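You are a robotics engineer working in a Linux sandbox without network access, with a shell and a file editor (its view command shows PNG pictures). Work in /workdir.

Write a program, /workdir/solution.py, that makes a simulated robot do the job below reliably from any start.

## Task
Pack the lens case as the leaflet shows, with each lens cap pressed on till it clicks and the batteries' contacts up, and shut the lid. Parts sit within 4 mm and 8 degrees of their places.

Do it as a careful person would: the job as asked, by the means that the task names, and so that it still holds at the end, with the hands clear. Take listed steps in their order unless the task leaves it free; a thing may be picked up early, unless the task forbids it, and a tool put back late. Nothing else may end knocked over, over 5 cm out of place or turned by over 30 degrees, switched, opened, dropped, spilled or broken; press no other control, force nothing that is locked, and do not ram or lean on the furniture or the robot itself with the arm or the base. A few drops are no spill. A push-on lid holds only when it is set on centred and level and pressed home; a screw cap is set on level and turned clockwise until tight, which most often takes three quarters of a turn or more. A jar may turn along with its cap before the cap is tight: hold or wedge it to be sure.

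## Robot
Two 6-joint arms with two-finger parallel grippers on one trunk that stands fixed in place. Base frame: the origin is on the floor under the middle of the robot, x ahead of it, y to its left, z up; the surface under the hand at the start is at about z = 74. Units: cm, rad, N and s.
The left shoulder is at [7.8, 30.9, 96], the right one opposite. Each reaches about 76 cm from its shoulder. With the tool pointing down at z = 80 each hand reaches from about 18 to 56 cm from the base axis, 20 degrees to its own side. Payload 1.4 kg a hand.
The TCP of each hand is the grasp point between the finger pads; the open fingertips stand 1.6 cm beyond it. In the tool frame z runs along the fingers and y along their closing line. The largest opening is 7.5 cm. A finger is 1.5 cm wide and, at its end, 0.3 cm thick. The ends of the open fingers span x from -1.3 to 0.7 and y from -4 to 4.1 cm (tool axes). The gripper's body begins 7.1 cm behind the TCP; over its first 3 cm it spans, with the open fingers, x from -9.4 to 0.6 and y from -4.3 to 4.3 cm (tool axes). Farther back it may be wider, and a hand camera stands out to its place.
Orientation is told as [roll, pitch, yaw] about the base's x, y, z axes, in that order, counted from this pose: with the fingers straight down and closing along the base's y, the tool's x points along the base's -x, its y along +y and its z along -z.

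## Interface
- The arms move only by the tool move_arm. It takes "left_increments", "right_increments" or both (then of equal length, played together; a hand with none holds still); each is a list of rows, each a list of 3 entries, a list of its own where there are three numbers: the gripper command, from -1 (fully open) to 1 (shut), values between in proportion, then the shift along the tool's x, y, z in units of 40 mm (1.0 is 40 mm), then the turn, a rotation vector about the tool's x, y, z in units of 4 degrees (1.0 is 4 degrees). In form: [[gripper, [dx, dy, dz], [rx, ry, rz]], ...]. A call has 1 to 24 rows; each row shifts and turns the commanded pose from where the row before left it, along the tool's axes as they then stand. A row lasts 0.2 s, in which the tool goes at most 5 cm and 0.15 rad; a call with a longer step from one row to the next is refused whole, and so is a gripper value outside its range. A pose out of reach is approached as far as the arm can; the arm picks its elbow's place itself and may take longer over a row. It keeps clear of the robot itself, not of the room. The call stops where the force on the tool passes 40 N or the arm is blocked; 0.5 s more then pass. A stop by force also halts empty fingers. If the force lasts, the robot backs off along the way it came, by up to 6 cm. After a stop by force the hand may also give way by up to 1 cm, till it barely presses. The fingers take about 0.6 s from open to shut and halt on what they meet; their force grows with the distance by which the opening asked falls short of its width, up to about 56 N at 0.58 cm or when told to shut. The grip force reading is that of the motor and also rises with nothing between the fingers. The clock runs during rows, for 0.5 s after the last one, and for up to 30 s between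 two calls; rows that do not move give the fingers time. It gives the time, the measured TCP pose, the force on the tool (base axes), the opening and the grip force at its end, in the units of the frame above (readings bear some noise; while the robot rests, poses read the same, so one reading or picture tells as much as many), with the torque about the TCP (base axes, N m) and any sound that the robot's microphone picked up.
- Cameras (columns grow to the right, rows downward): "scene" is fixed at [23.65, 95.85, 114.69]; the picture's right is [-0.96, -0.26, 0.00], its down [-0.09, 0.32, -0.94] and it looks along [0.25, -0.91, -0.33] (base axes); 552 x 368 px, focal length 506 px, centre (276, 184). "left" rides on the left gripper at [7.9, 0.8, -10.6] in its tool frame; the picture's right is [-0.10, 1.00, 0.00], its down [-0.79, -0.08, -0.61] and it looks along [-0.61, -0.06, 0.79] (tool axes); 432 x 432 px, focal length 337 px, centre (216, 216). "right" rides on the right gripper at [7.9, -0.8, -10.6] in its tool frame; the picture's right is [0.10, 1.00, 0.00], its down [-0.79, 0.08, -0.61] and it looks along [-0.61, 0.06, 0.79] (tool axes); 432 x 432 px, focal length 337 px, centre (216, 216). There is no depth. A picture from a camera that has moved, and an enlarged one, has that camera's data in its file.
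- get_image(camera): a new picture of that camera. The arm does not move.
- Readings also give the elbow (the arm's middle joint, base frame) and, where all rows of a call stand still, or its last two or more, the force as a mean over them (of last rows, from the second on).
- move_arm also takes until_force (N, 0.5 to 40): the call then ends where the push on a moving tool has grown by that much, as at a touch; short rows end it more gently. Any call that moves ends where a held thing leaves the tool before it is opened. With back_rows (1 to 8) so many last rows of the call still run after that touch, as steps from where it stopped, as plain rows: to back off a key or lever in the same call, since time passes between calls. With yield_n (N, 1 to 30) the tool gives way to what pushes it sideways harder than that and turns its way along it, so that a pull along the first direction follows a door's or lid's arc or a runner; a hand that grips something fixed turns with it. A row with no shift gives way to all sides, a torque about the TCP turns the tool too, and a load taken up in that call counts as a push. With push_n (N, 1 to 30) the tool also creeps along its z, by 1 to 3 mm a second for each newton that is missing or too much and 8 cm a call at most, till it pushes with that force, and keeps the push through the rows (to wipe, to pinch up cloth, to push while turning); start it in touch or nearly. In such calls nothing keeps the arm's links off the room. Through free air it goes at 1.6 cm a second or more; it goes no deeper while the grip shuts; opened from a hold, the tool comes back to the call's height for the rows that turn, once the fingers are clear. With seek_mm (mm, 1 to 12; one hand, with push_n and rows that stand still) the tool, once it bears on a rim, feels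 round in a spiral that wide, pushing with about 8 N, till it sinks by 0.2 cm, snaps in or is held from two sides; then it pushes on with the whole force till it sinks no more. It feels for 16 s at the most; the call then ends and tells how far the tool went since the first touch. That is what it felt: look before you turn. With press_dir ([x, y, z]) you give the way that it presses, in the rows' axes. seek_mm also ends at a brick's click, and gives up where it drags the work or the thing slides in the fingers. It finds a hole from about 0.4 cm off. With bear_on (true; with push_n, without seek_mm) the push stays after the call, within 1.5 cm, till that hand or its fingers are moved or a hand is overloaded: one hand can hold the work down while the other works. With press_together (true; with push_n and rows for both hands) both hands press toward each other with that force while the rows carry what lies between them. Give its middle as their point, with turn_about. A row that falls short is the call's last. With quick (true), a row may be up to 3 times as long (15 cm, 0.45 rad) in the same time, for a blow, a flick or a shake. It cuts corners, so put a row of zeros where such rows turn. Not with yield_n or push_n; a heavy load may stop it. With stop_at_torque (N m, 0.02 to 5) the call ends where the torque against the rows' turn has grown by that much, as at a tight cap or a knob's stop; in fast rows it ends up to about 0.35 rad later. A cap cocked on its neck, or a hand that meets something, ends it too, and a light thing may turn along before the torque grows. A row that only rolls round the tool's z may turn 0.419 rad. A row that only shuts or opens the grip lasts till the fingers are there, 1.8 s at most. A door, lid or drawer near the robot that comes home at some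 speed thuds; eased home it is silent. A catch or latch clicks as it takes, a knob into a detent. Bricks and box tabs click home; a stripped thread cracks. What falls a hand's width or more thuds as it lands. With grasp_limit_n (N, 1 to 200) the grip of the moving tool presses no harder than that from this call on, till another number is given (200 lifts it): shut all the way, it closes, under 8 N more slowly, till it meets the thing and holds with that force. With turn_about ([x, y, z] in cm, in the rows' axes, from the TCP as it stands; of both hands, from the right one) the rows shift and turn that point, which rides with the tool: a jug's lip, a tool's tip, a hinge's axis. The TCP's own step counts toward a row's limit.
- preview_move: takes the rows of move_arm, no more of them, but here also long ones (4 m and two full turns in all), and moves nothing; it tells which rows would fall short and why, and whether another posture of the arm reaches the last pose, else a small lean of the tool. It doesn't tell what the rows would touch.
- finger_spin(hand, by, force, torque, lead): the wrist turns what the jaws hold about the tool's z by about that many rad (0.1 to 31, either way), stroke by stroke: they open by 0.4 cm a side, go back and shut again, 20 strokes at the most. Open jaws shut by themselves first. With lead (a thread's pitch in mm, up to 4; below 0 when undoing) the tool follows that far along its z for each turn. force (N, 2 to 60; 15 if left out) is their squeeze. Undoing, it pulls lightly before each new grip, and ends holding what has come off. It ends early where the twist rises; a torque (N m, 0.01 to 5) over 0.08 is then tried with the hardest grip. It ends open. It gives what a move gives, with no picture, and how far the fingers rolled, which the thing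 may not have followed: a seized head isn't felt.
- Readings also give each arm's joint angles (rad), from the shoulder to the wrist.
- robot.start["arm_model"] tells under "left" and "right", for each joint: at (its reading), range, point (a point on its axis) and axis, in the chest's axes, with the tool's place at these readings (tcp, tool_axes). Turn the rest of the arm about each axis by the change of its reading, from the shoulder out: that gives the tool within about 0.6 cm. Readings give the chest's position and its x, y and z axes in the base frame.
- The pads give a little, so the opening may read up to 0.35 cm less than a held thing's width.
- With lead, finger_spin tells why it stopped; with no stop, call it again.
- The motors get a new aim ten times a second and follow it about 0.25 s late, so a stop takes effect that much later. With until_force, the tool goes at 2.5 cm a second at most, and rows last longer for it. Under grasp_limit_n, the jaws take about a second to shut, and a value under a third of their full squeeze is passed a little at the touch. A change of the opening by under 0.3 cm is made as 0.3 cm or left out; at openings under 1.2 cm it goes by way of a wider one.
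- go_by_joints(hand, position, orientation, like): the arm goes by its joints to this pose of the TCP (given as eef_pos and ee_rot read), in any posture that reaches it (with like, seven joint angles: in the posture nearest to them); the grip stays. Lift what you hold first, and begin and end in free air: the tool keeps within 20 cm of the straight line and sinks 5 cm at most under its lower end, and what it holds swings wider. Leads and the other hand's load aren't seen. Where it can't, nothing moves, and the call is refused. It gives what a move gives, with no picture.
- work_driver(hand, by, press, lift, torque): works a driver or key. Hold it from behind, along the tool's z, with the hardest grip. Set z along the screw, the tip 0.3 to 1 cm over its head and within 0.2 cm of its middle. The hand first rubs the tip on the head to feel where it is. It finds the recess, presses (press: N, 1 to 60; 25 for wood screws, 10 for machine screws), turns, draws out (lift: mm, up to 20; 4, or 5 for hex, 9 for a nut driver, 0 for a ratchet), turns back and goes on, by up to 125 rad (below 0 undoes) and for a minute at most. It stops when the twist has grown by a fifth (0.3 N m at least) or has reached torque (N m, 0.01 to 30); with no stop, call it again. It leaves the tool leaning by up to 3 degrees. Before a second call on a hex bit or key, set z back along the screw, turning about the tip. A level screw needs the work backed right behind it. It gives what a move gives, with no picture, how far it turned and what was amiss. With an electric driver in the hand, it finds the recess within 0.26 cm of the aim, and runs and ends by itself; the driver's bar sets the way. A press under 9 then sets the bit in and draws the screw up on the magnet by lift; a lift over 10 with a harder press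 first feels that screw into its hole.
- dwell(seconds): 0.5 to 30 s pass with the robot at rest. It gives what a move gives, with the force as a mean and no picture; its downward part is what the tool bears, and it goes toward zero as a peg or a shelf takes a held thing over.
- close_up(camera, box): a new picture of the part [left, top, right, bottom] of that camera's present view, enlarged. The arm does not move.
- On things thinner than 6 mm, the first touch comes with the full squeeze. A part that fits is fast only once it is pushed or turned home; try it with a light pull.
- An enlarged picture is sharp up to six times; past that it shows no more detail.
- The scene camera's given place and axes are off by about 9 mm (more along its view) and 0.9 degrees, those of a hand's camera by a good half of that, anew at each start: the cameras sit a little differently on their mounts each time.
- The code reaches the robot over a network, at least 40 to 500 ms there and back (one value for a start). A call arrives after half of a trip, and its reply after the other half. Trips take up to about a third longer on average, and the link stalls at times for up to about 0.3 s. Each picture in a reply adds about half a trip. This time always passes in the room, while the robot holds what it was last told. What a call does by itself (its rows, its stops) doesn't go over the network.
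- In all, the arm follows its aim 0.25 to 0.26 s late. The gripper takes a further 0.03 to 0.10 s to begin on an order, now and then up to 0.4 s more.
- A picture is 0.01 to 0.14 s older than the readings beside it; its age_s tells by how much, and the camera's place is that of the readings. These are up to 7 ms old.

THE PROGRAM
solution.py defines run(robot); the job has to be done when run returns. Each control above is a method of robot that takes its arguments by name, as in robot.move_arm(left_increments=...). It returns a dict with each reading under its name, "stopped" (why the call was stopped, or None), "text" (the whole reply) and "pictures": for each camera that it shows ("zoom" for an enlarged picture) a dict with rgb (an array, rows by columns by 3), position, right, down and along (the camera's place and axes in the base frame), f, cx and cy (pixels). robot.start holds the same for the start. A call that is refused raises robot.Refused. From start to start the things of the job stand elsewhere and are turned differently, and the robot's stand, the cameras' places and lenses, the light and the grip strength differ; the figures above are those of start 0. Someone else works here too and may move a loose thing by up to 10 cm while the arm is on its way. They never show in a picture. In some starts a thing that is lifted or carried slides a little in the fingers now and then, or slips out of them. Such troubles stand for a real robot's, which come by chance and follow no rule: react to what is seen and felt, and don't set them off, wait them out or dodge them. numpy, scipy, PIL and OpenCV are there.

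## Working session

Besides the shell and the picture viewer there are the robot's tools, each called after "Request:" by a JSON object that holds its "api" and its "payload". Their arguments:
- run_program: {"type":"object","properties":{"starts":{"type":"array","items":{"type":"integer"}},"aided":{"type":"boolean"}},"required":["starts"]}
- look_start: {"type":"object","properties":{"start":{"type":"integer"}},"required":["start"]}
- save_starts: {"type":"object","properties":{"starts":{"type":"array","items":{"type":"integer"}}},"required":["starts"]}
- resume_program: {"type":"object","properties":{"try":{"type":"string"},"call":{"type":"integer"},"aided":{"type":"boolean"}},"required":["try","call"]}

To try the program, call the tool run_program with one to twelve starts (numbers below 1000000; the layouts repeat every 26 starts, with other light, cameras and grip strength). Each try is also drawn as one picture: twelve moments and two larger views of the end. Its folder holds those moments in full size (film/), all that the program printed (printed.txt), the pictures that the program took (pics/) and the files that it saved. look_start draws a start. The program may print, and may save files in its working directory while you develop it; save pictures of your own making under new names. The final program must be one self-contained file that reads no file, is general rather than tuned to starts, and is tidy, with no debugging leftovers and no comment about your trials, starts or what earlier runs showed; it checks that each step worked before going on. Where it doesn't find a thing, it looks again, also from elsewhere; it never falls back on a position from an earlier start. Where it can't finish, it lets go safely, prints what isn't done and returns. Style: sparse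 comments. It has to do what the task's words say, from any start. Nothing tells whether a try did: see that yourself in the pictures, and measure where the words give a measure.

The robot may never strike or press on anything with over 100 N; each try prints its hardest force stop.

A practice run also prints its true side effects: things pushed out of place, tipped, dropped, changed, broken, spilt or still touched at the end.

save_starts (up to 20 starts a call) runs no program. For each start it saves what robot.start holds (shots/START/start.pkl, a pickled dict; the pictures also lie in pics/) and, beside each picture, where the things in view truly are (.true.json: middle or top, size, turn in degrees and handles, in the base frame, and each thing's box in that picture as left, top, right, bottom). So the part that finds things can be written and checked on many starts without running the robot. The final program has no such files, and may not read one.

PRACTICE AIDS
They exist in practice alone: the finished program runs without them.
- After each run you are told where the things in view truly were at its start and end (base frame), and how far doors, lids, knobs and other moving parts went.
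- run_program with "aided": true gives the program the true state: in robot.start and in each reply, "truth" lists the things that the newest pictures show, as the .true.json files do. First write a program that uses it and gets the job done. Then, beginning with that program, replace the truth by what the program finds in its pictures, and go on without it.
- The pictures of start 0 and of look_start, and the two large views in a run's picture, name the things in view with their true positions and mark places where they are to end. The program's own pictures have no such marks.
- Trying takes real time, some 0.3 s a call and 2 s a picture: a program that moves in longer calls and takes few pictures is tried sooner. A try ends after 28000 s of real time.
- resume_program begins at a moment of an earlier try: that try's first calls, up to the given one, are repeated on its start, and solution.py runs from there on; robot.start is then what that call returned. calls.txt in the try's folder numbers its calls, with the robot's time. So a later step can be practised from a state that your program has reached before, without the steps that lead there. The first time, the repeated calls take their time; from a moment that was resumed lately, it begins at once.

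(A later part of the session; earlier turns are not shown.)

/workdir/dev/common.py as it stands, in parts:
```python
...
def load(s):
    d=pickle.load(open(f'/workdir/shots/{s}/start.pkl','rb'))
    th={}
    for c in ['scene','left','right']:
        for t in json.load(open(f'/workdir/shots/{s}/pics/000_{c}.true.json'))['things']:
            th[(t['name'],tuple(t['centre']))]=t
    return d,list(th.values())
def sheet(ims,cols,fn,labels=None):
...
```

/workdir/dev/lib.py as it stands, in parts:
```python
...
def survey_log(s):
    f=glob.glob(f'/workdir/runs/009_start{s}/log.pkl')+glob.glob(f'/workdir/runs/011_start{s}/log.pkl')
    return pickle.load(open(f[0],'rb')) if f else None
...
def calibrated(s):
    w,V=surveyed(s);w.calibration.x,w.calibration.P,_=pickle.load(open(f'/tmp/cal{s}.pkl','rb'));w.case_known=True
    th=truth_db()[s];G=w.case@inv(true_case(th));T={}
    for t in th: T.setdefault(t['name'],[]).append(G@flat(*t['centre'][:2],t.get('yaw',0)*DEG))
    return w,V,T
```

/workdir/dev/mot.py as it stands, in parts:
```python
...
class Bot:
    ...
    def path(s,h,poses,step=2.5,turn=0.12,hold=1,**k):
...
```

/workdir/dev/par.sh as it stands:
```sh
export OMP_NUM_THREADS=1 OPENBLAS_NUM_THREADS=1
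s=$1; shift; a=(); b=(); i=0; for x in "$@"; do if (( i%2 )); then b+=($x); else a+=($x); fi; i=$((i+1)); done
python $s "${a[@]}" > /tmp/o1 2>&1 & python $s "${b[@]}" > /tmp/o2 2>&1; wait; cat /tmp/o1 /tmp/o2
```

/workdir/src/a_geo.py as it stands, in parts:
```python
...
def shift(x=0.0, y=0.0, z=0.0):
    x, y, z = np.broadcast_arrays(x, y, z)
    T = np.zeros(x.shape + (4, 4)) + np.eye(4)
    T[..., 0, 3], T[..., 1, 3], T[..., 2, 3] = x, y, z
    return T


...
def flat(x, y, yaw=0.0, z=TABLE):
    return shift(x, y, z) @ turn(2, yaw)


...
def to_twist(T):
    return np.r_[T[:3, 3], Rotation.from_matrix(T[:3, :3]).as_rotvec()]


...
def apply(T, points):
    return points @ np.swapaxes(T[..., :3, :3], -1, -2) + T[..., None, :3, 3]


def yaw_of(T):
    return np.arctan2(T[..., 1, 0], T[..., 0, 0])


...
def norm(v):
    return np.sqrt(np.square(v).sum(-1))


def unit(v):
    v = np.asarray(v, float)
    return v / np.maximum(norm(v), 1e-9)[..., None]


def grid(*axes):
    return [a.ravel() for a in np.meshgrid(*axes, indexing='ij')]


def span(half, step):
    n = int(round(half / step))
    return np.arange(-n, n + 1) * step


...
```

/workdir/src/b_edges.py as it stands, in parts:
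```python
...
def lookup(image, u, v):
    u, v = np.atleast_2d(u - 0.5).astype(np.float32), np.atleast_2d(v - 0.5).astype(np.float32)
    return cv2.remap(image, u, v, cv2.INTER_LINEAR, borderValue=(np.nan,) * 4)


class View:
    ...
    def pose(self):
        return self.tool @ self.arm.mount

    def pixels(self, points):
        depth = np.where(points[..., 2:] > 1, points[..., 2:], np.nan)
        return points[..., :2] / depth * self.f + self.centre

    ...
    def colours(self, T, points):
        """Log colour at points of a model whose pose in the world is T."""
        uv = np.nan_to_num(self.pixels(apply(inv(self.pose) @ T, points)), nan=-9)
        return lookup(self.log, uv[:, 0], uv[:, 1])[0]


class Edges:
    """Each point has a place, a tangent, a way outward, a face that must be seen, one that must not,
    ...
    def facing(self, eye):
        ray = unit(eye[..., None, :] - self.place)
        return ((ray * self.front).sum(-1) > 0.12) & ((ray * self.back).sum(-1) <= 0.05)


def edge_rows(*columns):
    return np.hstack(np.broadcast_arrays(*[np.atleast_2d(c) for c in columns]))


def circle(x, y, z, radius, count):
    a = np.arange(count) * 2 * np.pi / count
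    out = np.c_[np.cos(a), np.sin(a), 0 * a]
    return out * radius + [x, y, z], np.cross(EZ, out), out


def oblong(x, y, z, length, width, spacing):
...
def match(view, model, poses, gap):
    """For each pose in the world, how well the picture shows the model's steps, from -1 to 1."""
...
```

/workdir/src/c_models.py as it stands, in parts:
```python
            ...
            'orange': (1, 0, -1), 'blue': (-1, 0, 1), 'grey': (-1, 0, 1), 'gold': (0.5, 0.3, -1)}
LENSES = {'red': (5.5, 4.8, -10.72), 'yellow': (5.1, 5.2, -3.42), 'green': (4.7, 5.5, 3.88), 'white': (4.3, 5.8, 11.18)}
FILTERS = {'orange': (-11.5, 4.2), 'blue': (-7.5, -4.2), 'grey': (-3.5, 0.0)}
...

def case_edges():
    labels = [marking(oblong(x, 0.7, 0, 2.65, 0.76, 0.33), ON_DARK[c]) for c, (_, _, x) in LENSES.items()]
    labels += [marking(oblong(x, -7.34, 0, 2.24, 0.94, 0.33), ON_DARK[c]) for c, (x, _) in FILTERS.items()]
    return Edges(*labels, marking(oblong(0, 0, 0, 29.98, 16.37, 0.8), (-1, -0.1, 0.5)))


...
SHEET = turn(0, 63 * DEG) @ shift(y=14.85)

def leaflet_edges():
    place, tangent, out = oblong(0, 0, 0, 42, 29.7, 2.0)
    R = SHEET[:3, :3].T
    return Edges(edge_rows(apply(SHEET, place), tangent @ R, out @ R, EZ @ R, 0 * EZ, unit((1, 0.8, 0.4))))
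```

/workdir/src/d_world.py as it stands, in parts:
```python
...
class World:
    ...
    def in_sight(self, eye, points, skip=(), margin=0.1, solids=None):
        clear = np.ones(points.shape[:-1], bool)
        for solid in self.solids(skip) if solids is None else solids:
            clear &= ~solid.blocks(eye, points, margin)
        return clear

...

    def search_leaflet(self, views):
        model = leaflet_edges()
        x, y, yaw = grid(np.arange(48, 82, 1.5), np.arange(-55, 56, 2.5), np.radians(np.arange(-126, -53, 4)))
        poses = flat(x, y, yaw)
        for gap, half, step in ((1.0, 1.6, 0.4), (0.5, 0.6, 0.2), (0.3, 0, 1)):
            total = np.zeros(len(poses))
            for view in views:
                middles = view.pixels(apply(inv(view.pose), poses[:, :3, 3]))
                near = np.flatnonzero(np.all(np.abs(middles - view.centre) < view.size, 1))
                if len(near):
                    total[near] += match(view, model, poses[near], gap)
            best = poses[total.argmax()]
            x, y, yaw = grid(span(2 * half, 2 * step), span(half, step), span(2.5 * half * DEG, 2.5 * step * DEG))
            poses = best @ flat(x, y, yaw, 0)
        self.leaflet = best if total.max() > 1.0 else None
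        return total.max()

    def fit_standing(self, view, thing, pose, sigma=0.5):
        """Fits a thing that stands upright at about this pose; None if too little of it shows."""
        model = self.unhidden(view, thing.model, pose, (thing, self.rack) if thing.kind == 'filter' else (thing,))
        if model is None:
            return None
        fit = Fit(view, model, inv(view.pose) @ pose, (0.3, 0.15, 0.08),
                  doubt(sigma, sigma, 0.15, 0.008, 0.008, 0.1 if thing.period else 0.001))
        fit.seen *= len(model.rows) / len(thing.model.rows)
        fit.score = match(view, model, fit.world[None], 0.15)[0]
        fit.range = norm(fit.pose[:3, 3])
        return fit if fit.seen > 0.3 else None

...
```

View /workdir/view/a.png

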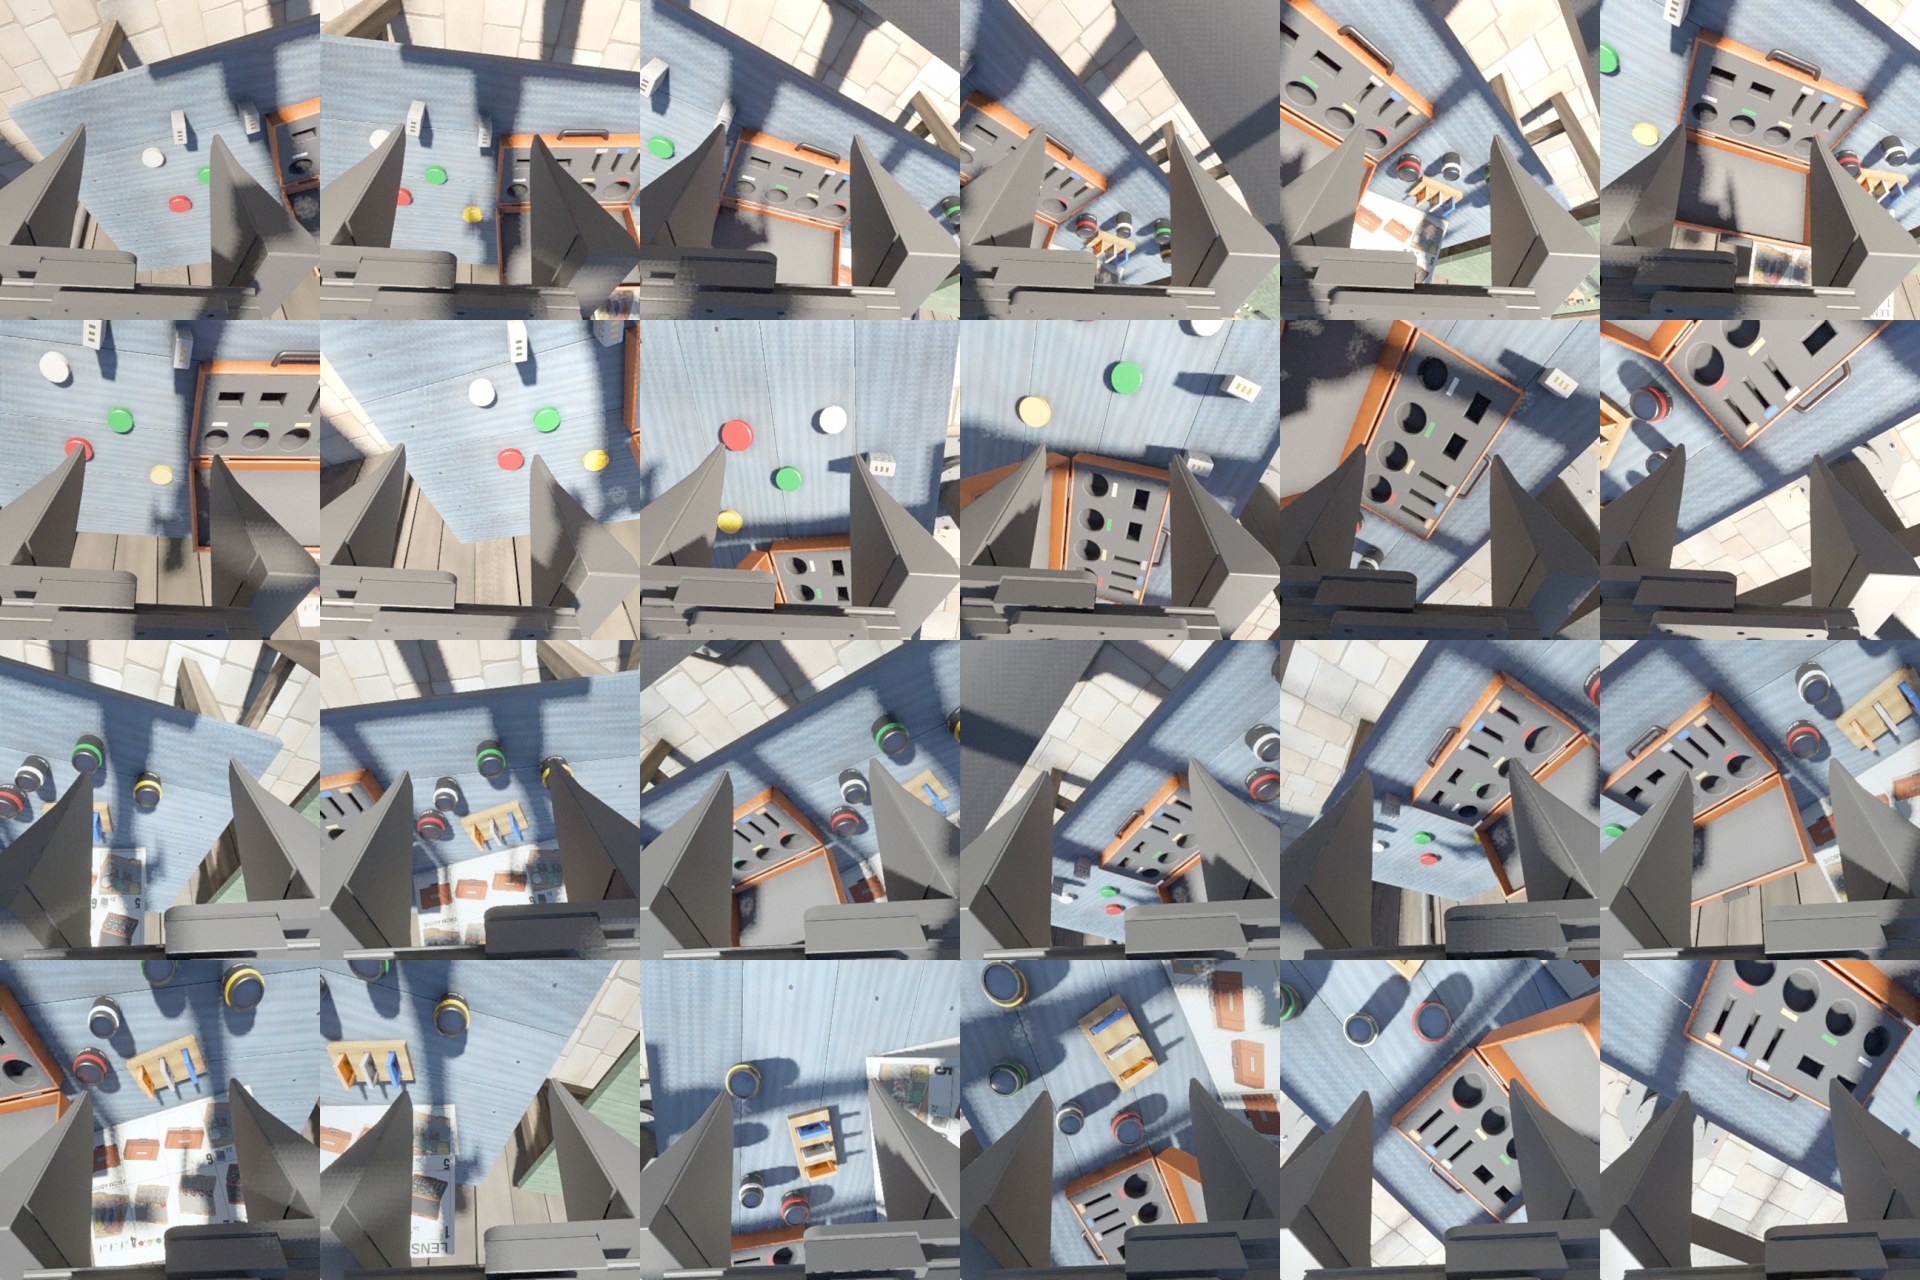

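```bash
cd /workdir; cat > /tmp/v.py <<'E'
import sys;sys.path.insert(0,'/workdir/dev')
from lib import *
A=pickle.load(open('runs/010_start21/log.pkl','rb'))
sheet([(255*(A[i]['pic']['rgb']/255.)**0.7).astype(np.uint8) for i in (1,3,13,15,21,23,33,35)],4,'view/b.png')
E
python /tmp/v.py
```

```text
(no output)
```

View /workdir/view/b.png

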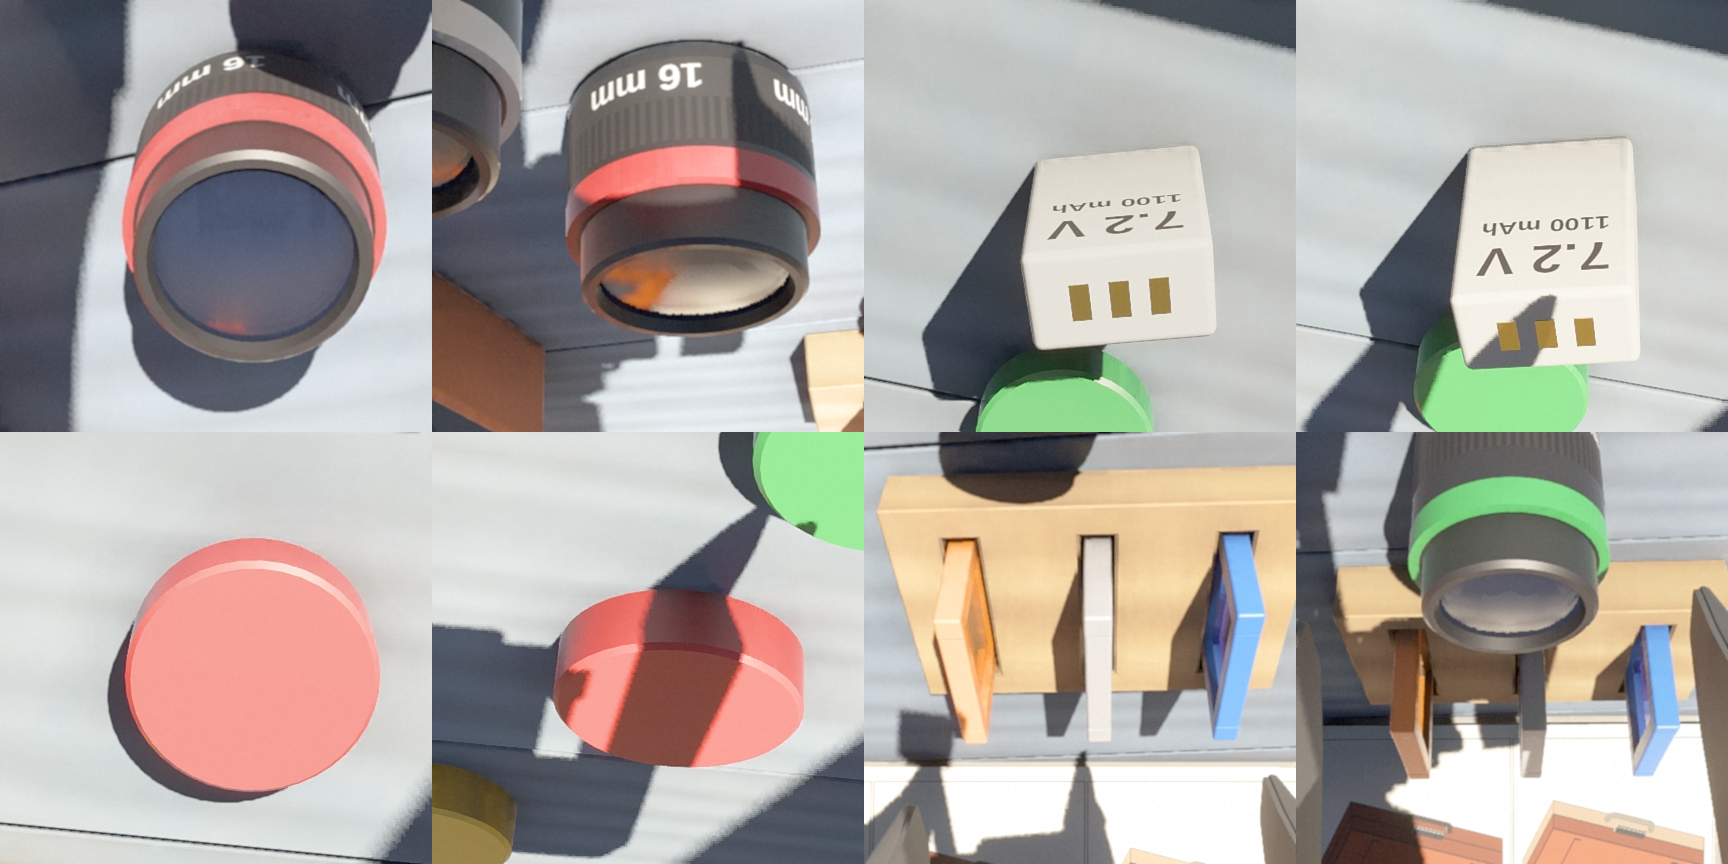

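```bash
cd /workdir; cat > dev/hue.py <<'E'
from lib import *
for s in map(int,sys.argv[1:]):
    if survey_log(s) is None: continue
    w,V,T=calibrated(s);R=[]
    for r in pickle.load(open(f'/tmp/sight{s}.pkl','rb')):
        th=[p for p in w.parts+[w.rack] if p.name==r[2]][0];v=V[r[1]];m=th.model
        ok=m.facing(inv(inv(v.pose)@r[9])[:3,3])&(m.step[:,0]+m.step[:,1]>-1)
        c=v.colours(r[9],(m.place-(0.13 if th.kind=='lens' else 0.4)*m.out)[ok]);c=np.nanmedian(c,0)
        R.append(r+(c,))
    pickle.dump(R,open(f'/tmp/hue{s}.pkl','wb'))
E
bash dev/par.sh dev/hue.py $(seq 0 24) 2>&1 | grep -v Warn | tail -3
cat > /tmp/v.py <<'E'
import sys;sys.path.insert(0,'/workdir/dev')
from lib import *
R=sum([pickle.load(open(f,'rb')) for f in glob.glob('/tmp/hue*.pkl')],[])
im=np.full((700,1400,3),255,np.uint8)
C={'red':(255,0,0),'yellow':(200,180,0),'green':(0,170,0),'white':(90,90,200)}
for k,kind in enumerate(('lens','cap')):
    o=np.array([350+700*k,400]);cv2.line(im,(o[0],0),(o[0],700),(0,0,0));cv2.line(im,(700*k,400),(700*k+700,400),(0,0,0));cv2.circle(im,tuple(map(int,o)),int(150*.5),(0,0,0))
    for r in R:
        if kind not in r[2] or not np.isfinite(r[10]).all(): continue
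        c=r[10];p=o+150*np.array([c[0]-c[1],-(c[1]-c[2])])
        if r[3]<1: cv2.circle(im,(int(p[0]),int(p[1])),2,C[r[2].split()[0]],-1)
        elif not(('ringed' in r[8]) if kind=='lens' else 'cap' in r[8]) and r[4]*r[5]>0.3: cv2.drawMarker(im,(int(p[0]),int(p[1])),C[r[2].split()[0]],0,8)
cv2.imwrite('view/a.png',im[...,::-1])
E
python /tmp/v.py
```

```text
           ~~~~~~~~~^^^^^^^^^^^^^^^^^^^^^^^^^^^^^^^^^^^^^^^^^^^^^^^^^^^^^^^^^^
cv2.error: OpenCV(4.12.0) /io/opencv/modules/imgproc/src/imgwarp.cpp:1703: error: (-215:Assertion failed) !_map1.empty() in function 'remap'
```

```bash
cd /workdir; sed -i 's/^        c=v.colours/        if not ok.any(): continue\n        c=v.colours/' dev/hue.py; bash dev/par.sh dev/hue.py $(seq 0 24) 2>&1 | grep -v Warn | tail -3; python /tmp/v.py
```

```text
  c=v.colours(r[9],(m.place-(0.13 if th.kind=='lens' else 0.4)*m.out)[ok]);c=np.nanmedian(c,0)
  c=v.colours(r[9],(m.place-(0.13 if th.kind=='lens' else 0.4)*m.out)[ok]);c=np.nanmedian(c,0)
```

View /workdir/view/a.png

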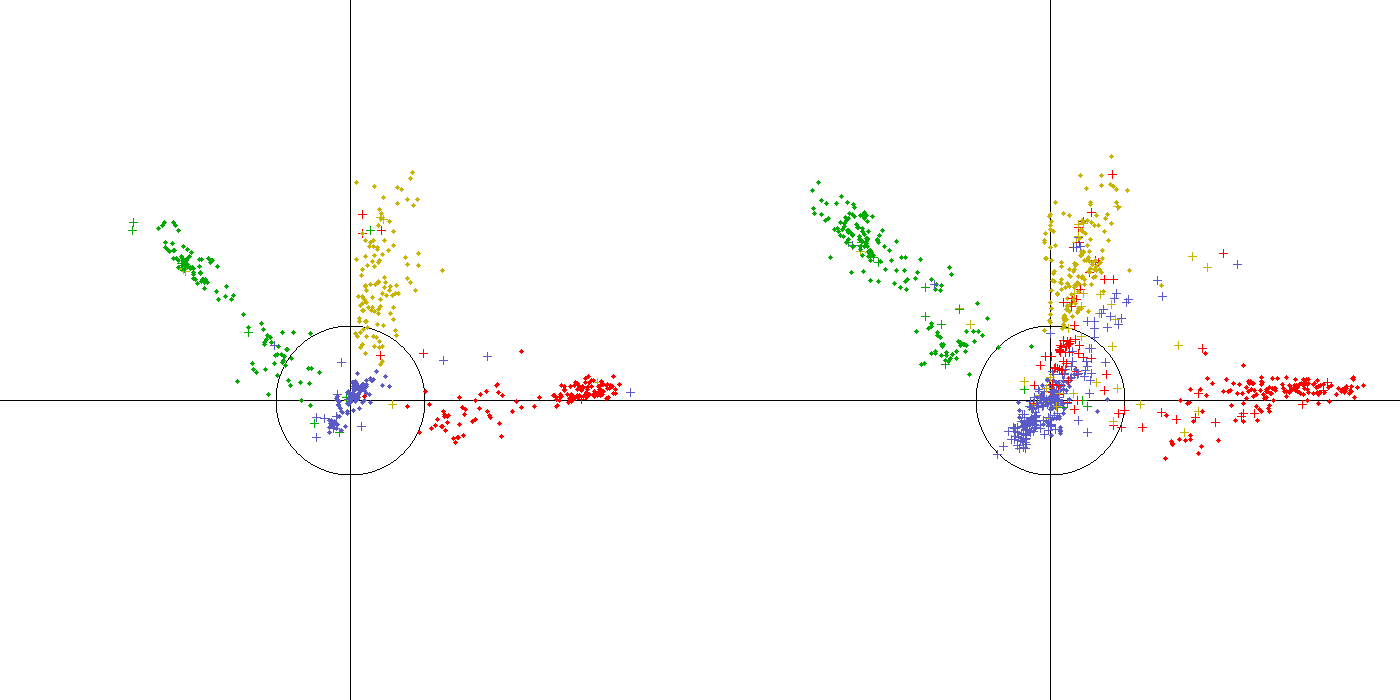

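```bash
cd /workdir; cat > /tmp/v.py <<'E'
import sys;sys.path.insert(0,'/workdir/dev')
from lib import *
ims=[]
for s in (0,3,4,9,12,21):
    w,V,T=calibrated(s);L=T['leaflet'][0]@shift(y=-9.65)@SHEET
    u,v=np.meshgrid(np.arange(-24,24,1/12),-np.arange(-18,18,1/12));P=apply(L,np.c_[u.ravel(),v.ravel(),0*u.ravel()]);S=[]
    for vw in V:
        uv=np.nan_to_num(vw.pixels(apply(inv(vw.pose),P)),nan=-9);c=lookup(vw.log,uv[:,0].reshape(u.shape),uv[:,1].reshape(u.shape))
        c[~w.in_sight(vw.pose[:3,3],P).reshape(u.shape)]=np.nan;S.append(c)
    c=np.nan_to_num(np.nanmedian(S,0),nan=-3);e=np.exp(c);im=np.clip((330*e-12)/(1+e),0,255).astype(np.uint8)
    for x in range(-20,21,5): cv2.line(im,((x+24)*12,0),((x+24)*12,8),(255,0,255));cv2.line(im,(0,(18-x)*12),(8,(18-x)*12),(255,0,255))
    ims.append(im)
sheet(ims,3,'view/a.png')
E
python /tmp/v.py 2>&1 | grep -v -i warn | tail -3
```

```text
    w,V,T=calibrated(s);L=T['leaflet'][0]@shift(y=-9.65)@SHEET
                          ~^^^^^^^^^^^
KeyError: 'leaflet'
```

View /workdir/view/a.png

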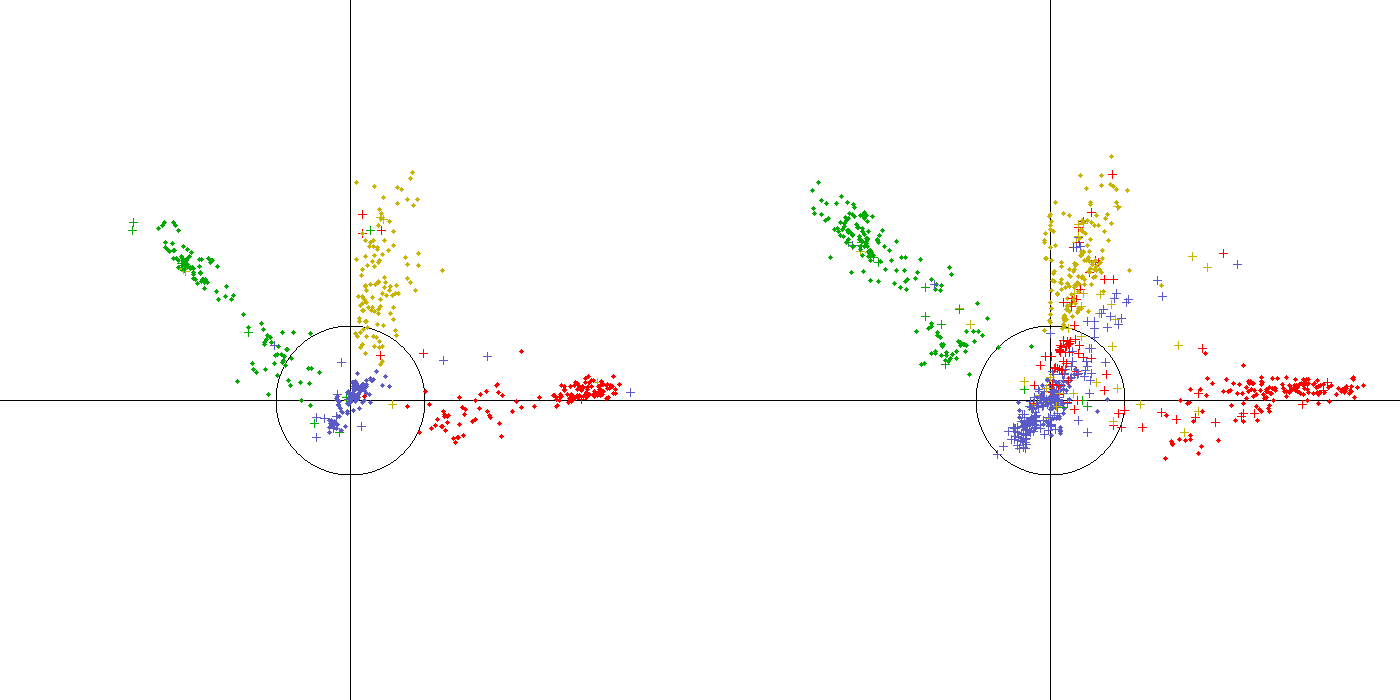

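```bash
cd /workdir; python - <<'E'
import json
D=json.load(open('dev/truth.json'))
for s in D: print(s,[(t['centre'][:2],t['yaw']) for t in D[s] if t['name']=='leaflet'],end='; ')
E
sed -i "s/for s in (0,3,4,9,12,21):/for s in [s for s in range(22) if any(t['name']=='leaflet' for t in truth_db()[s])][:6]:/" /tmp/v.py; python /tmp/v.py 2>&1 | grep -v -i warn | tail -3
```

```text
0 [([75.0, 33.9], -84.0)]; 1 [([73.7, 35.1], -96.0)]; 2 []; 3 [([79.7, 29.1], -74.0)]; 4 [([75.6, 30.4], -82.0)]; 5 [([69.7, 16.3], -110.0)]; 6 [([80.8, 39.2], -92.0)]; 7 [([74.3, 18.6], -100.0)]; 8 [([75.4, 42.4], -92.0)]; 9 []; 10 [([83.4, 36.9], -82.0)]; 11 [([71.5, 47.4], -98.0)]; 12 [([68.5, 21.0], -96.0)]; 13 [([73.7, 31.2], -102.0)]; 14 [([67.8, 40.8], -102.0)]; 15 [([80.9, 35.4], -92.0)]; 16 [([73.3, 33.4], -76.0)]; 17 []; 18 [([72.6, 29.7], -92.0)]; 19 []; 20 [([82.3, 38.5], -97.0)]; 21 [([76.8, 31.0], -93.0)]; 22 []; 23 [([79.6, 45.4], -93.0)]; 24 [([73.9, 39.9], -80.0)]; 25 [];   c=np.nan_to_num(np.nanmedian(S,0),nan=-3);e=np.exp(c);im=np.clip((330*e-12)/(1+e),0,255).astype(np.uint8)
```

View /workdir/view/a.png

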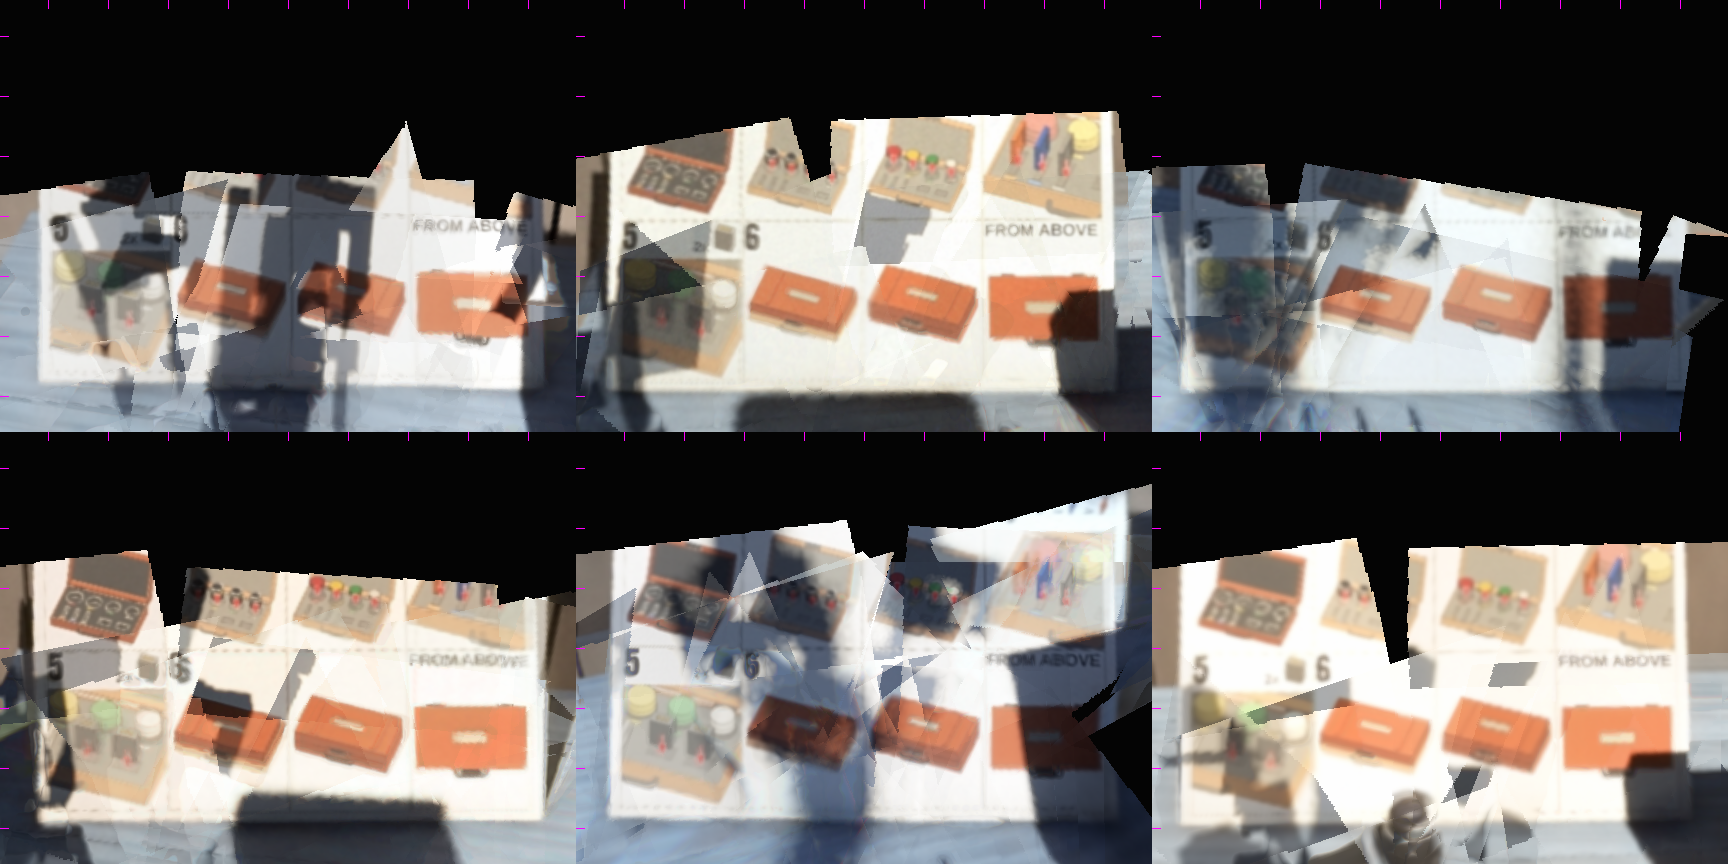

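```bash
cd /workdir; python - <<'E'
import re
p='src/c_models.py';s=open(p).read()
i=s.index('def leaflet_edges')
s=s[:i]+'''def leaflet_edges():
    """The three pictures of the shut case in the leaflet's lower row."""
    rows = []
    for x, slant, length, width in ((-5.1, -0.25, 8.2, 4.6), (4.9, -0.25, 8.2, 4.6), (15.0, 0, 9.0, 5.4)):
        place, tangent, out = oblong(0, 0, 0, length, width, 2.0)
        T = SHEET @ flat(x, -7.4, slant, 0)
        R = T[:3, :3].T
        rows.append(edge_rows(apply(T, place), tangent @ R, out @ R, EZ @ R, 0 * EZ, unit((1, -0.4, -0.7))))
    return Edges(*rows)
'''
s=s.replace("LENSES = {","""HUES = {'red': ((0.55, -0.15), (2, 0.1)), 'yellow': ((0.15, 0.5), (0.35, 1.6)), 'green': ((-0.4, 0.25), (-1.6, 1.4)),
        'white': ((-0.25, -0.25), (0.15, 0.15))}
LENSES = {""",1)
s=s.replace("def case_edges():",'''def has_hue(logs, colour, within=0.3):
    """HUES gives each paint's range of (red - green, green - blue), from shade to sun."""
    a, b = np.array(HUES[colour])
    chroma = -np.diff(logs, axis=-1) - a
    return norm(chroma - np.clip(chroma @ (b - a) / ((b - a) @ (b - a)), 0, 1)[..., None] * (b - a)) < within


def case_edges():''',1)
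open(p,'w').write(s)
p='src/d_world.py';s=open(p).read()
i=s.index('    def search_leaflet');j=s.index('    def fit_standing')
s=s[:i]+'''    def search_leaflet(self, views):
        model = leaflet_edges()
        x, y, yaw = grid(np.arange(48, 82, 1.2), np.arange(-55, 56, 1.6), np.radians(np.arange(-126, -53, 6)))
        poses = flat(x, y, yaw)
        for gap, half, step in ((1.2, 1.6, 0.4), (0.6, 0.6, 0.2), (0.4, 0, 1)):
            total, middles = np.zeros(len(poses)), (poses @ [5, 3.4, 6.6, 1])[:, :3]
            for view in views:
                near = np.flatnonzero(np.all(np.abs(view.pixels(apply(inv(view.pose), middles)) - view.centre) < 230, 1))
                total[near] += np.maximum(match(view, model, poses[near], gap) - 0.3, 0)
            best = poses[total.argmax()]
            x, y, yaw = grid(span(half, step), span(half, step), span(3 * half * DEG, 3 * step * DEG))
            poses = best @ flat(x, y, yaw, 0)
        self.leaflet = best if total.max() > 0.4 else None
        return total.max()

'''+s[j:]
open(p,'w').write(s)
E
cat > dev/leaf.py <<'E'
from lib import *
for s in map(int,sys.argv[1:]):
    if survey_log(s) is None: continue
    w,V,T=calibrated(s);t0=time.process_time();sc=w.search_leaflet(V);t=time.process_time()-t0
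    e=None
    if w.leaflet is not None: e=to_twist(inv(T['leaflet'][0]@shift(y=-9.65))@w.leaflet)[[0,1,5]] if 'leaflet' in T else ('abs',w.leaflet[:2,3],yaw_of(w.leaflet)/DEG)
    print(s,round(sc,2),e,round(t,1),flush=True)
    pickle.dump((w.calibration.x,w.calibration.P,w.leaflet),open(f'/tmp/cal{s}.pkl','wb'))
E
bash dev/par.sh dev/leaf.py $(seq 0 24)
```

```text
0 1.72 [ 0.141  0.885 -0.068] 1.8
2 2.34 ('abs', array([67.8  , 18.608]), np.float64(-88.19999999999999)) 1.9
4 3.07 [0.01  0.294 0.002] 1.8
6 2.95 [-0.147 -0.02  -0.009] 1.8
8 2.94 [-0.135  0.394 -0.03 ] 1.8
10 0.54 [ 38.063 -24.598  -0.477] 1.8
12 2.08 [-0.048  0.22   0.004] 1.8
14 3.24 [-0.169 -0.036 -0.008] 1.7
16 2.03 [-0.05   0.155  0.005] 1.7
18 3.32 [ 0.095  0.112 -0.046] 1.9
20 1.65 [-0.502  0.049 -0.023] 1.7
24 2.5 [-0.235  0.257 -0.033] 1.7
1 2.98 [-0.123 -0.091 -0.019] 1.7
3 0.59 [ 21.826 -21.56   -0.161] 1.9
5 3.19 [-0.388  0.251 -0.027] 1.8
7 2.13 [ 0.21   0.677 -0.044] 1.7
9 2.22 ('abs', array([71.204, 28.8  ]), np.float64(-93.0)) 1.8
11 2.76 [-0.22   0.169 -0.003] 1.7
13 2.0 [-0.309  0.515 -0.023] 1.8
15 1.55 [-0.164  0.637 -0.034] 1.7
17 1.5 ('abs', array([68.248, 52.685]), np.float64(-98.4)) 1.7
19 0.5 ('abs', array([ 48.84 , -23.121]), np.float64(-50.40000000000001)) 2.0
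21 2.38 [-0.285 -0.03  -0.037] 1.8
23 0.17 None 1.9
```

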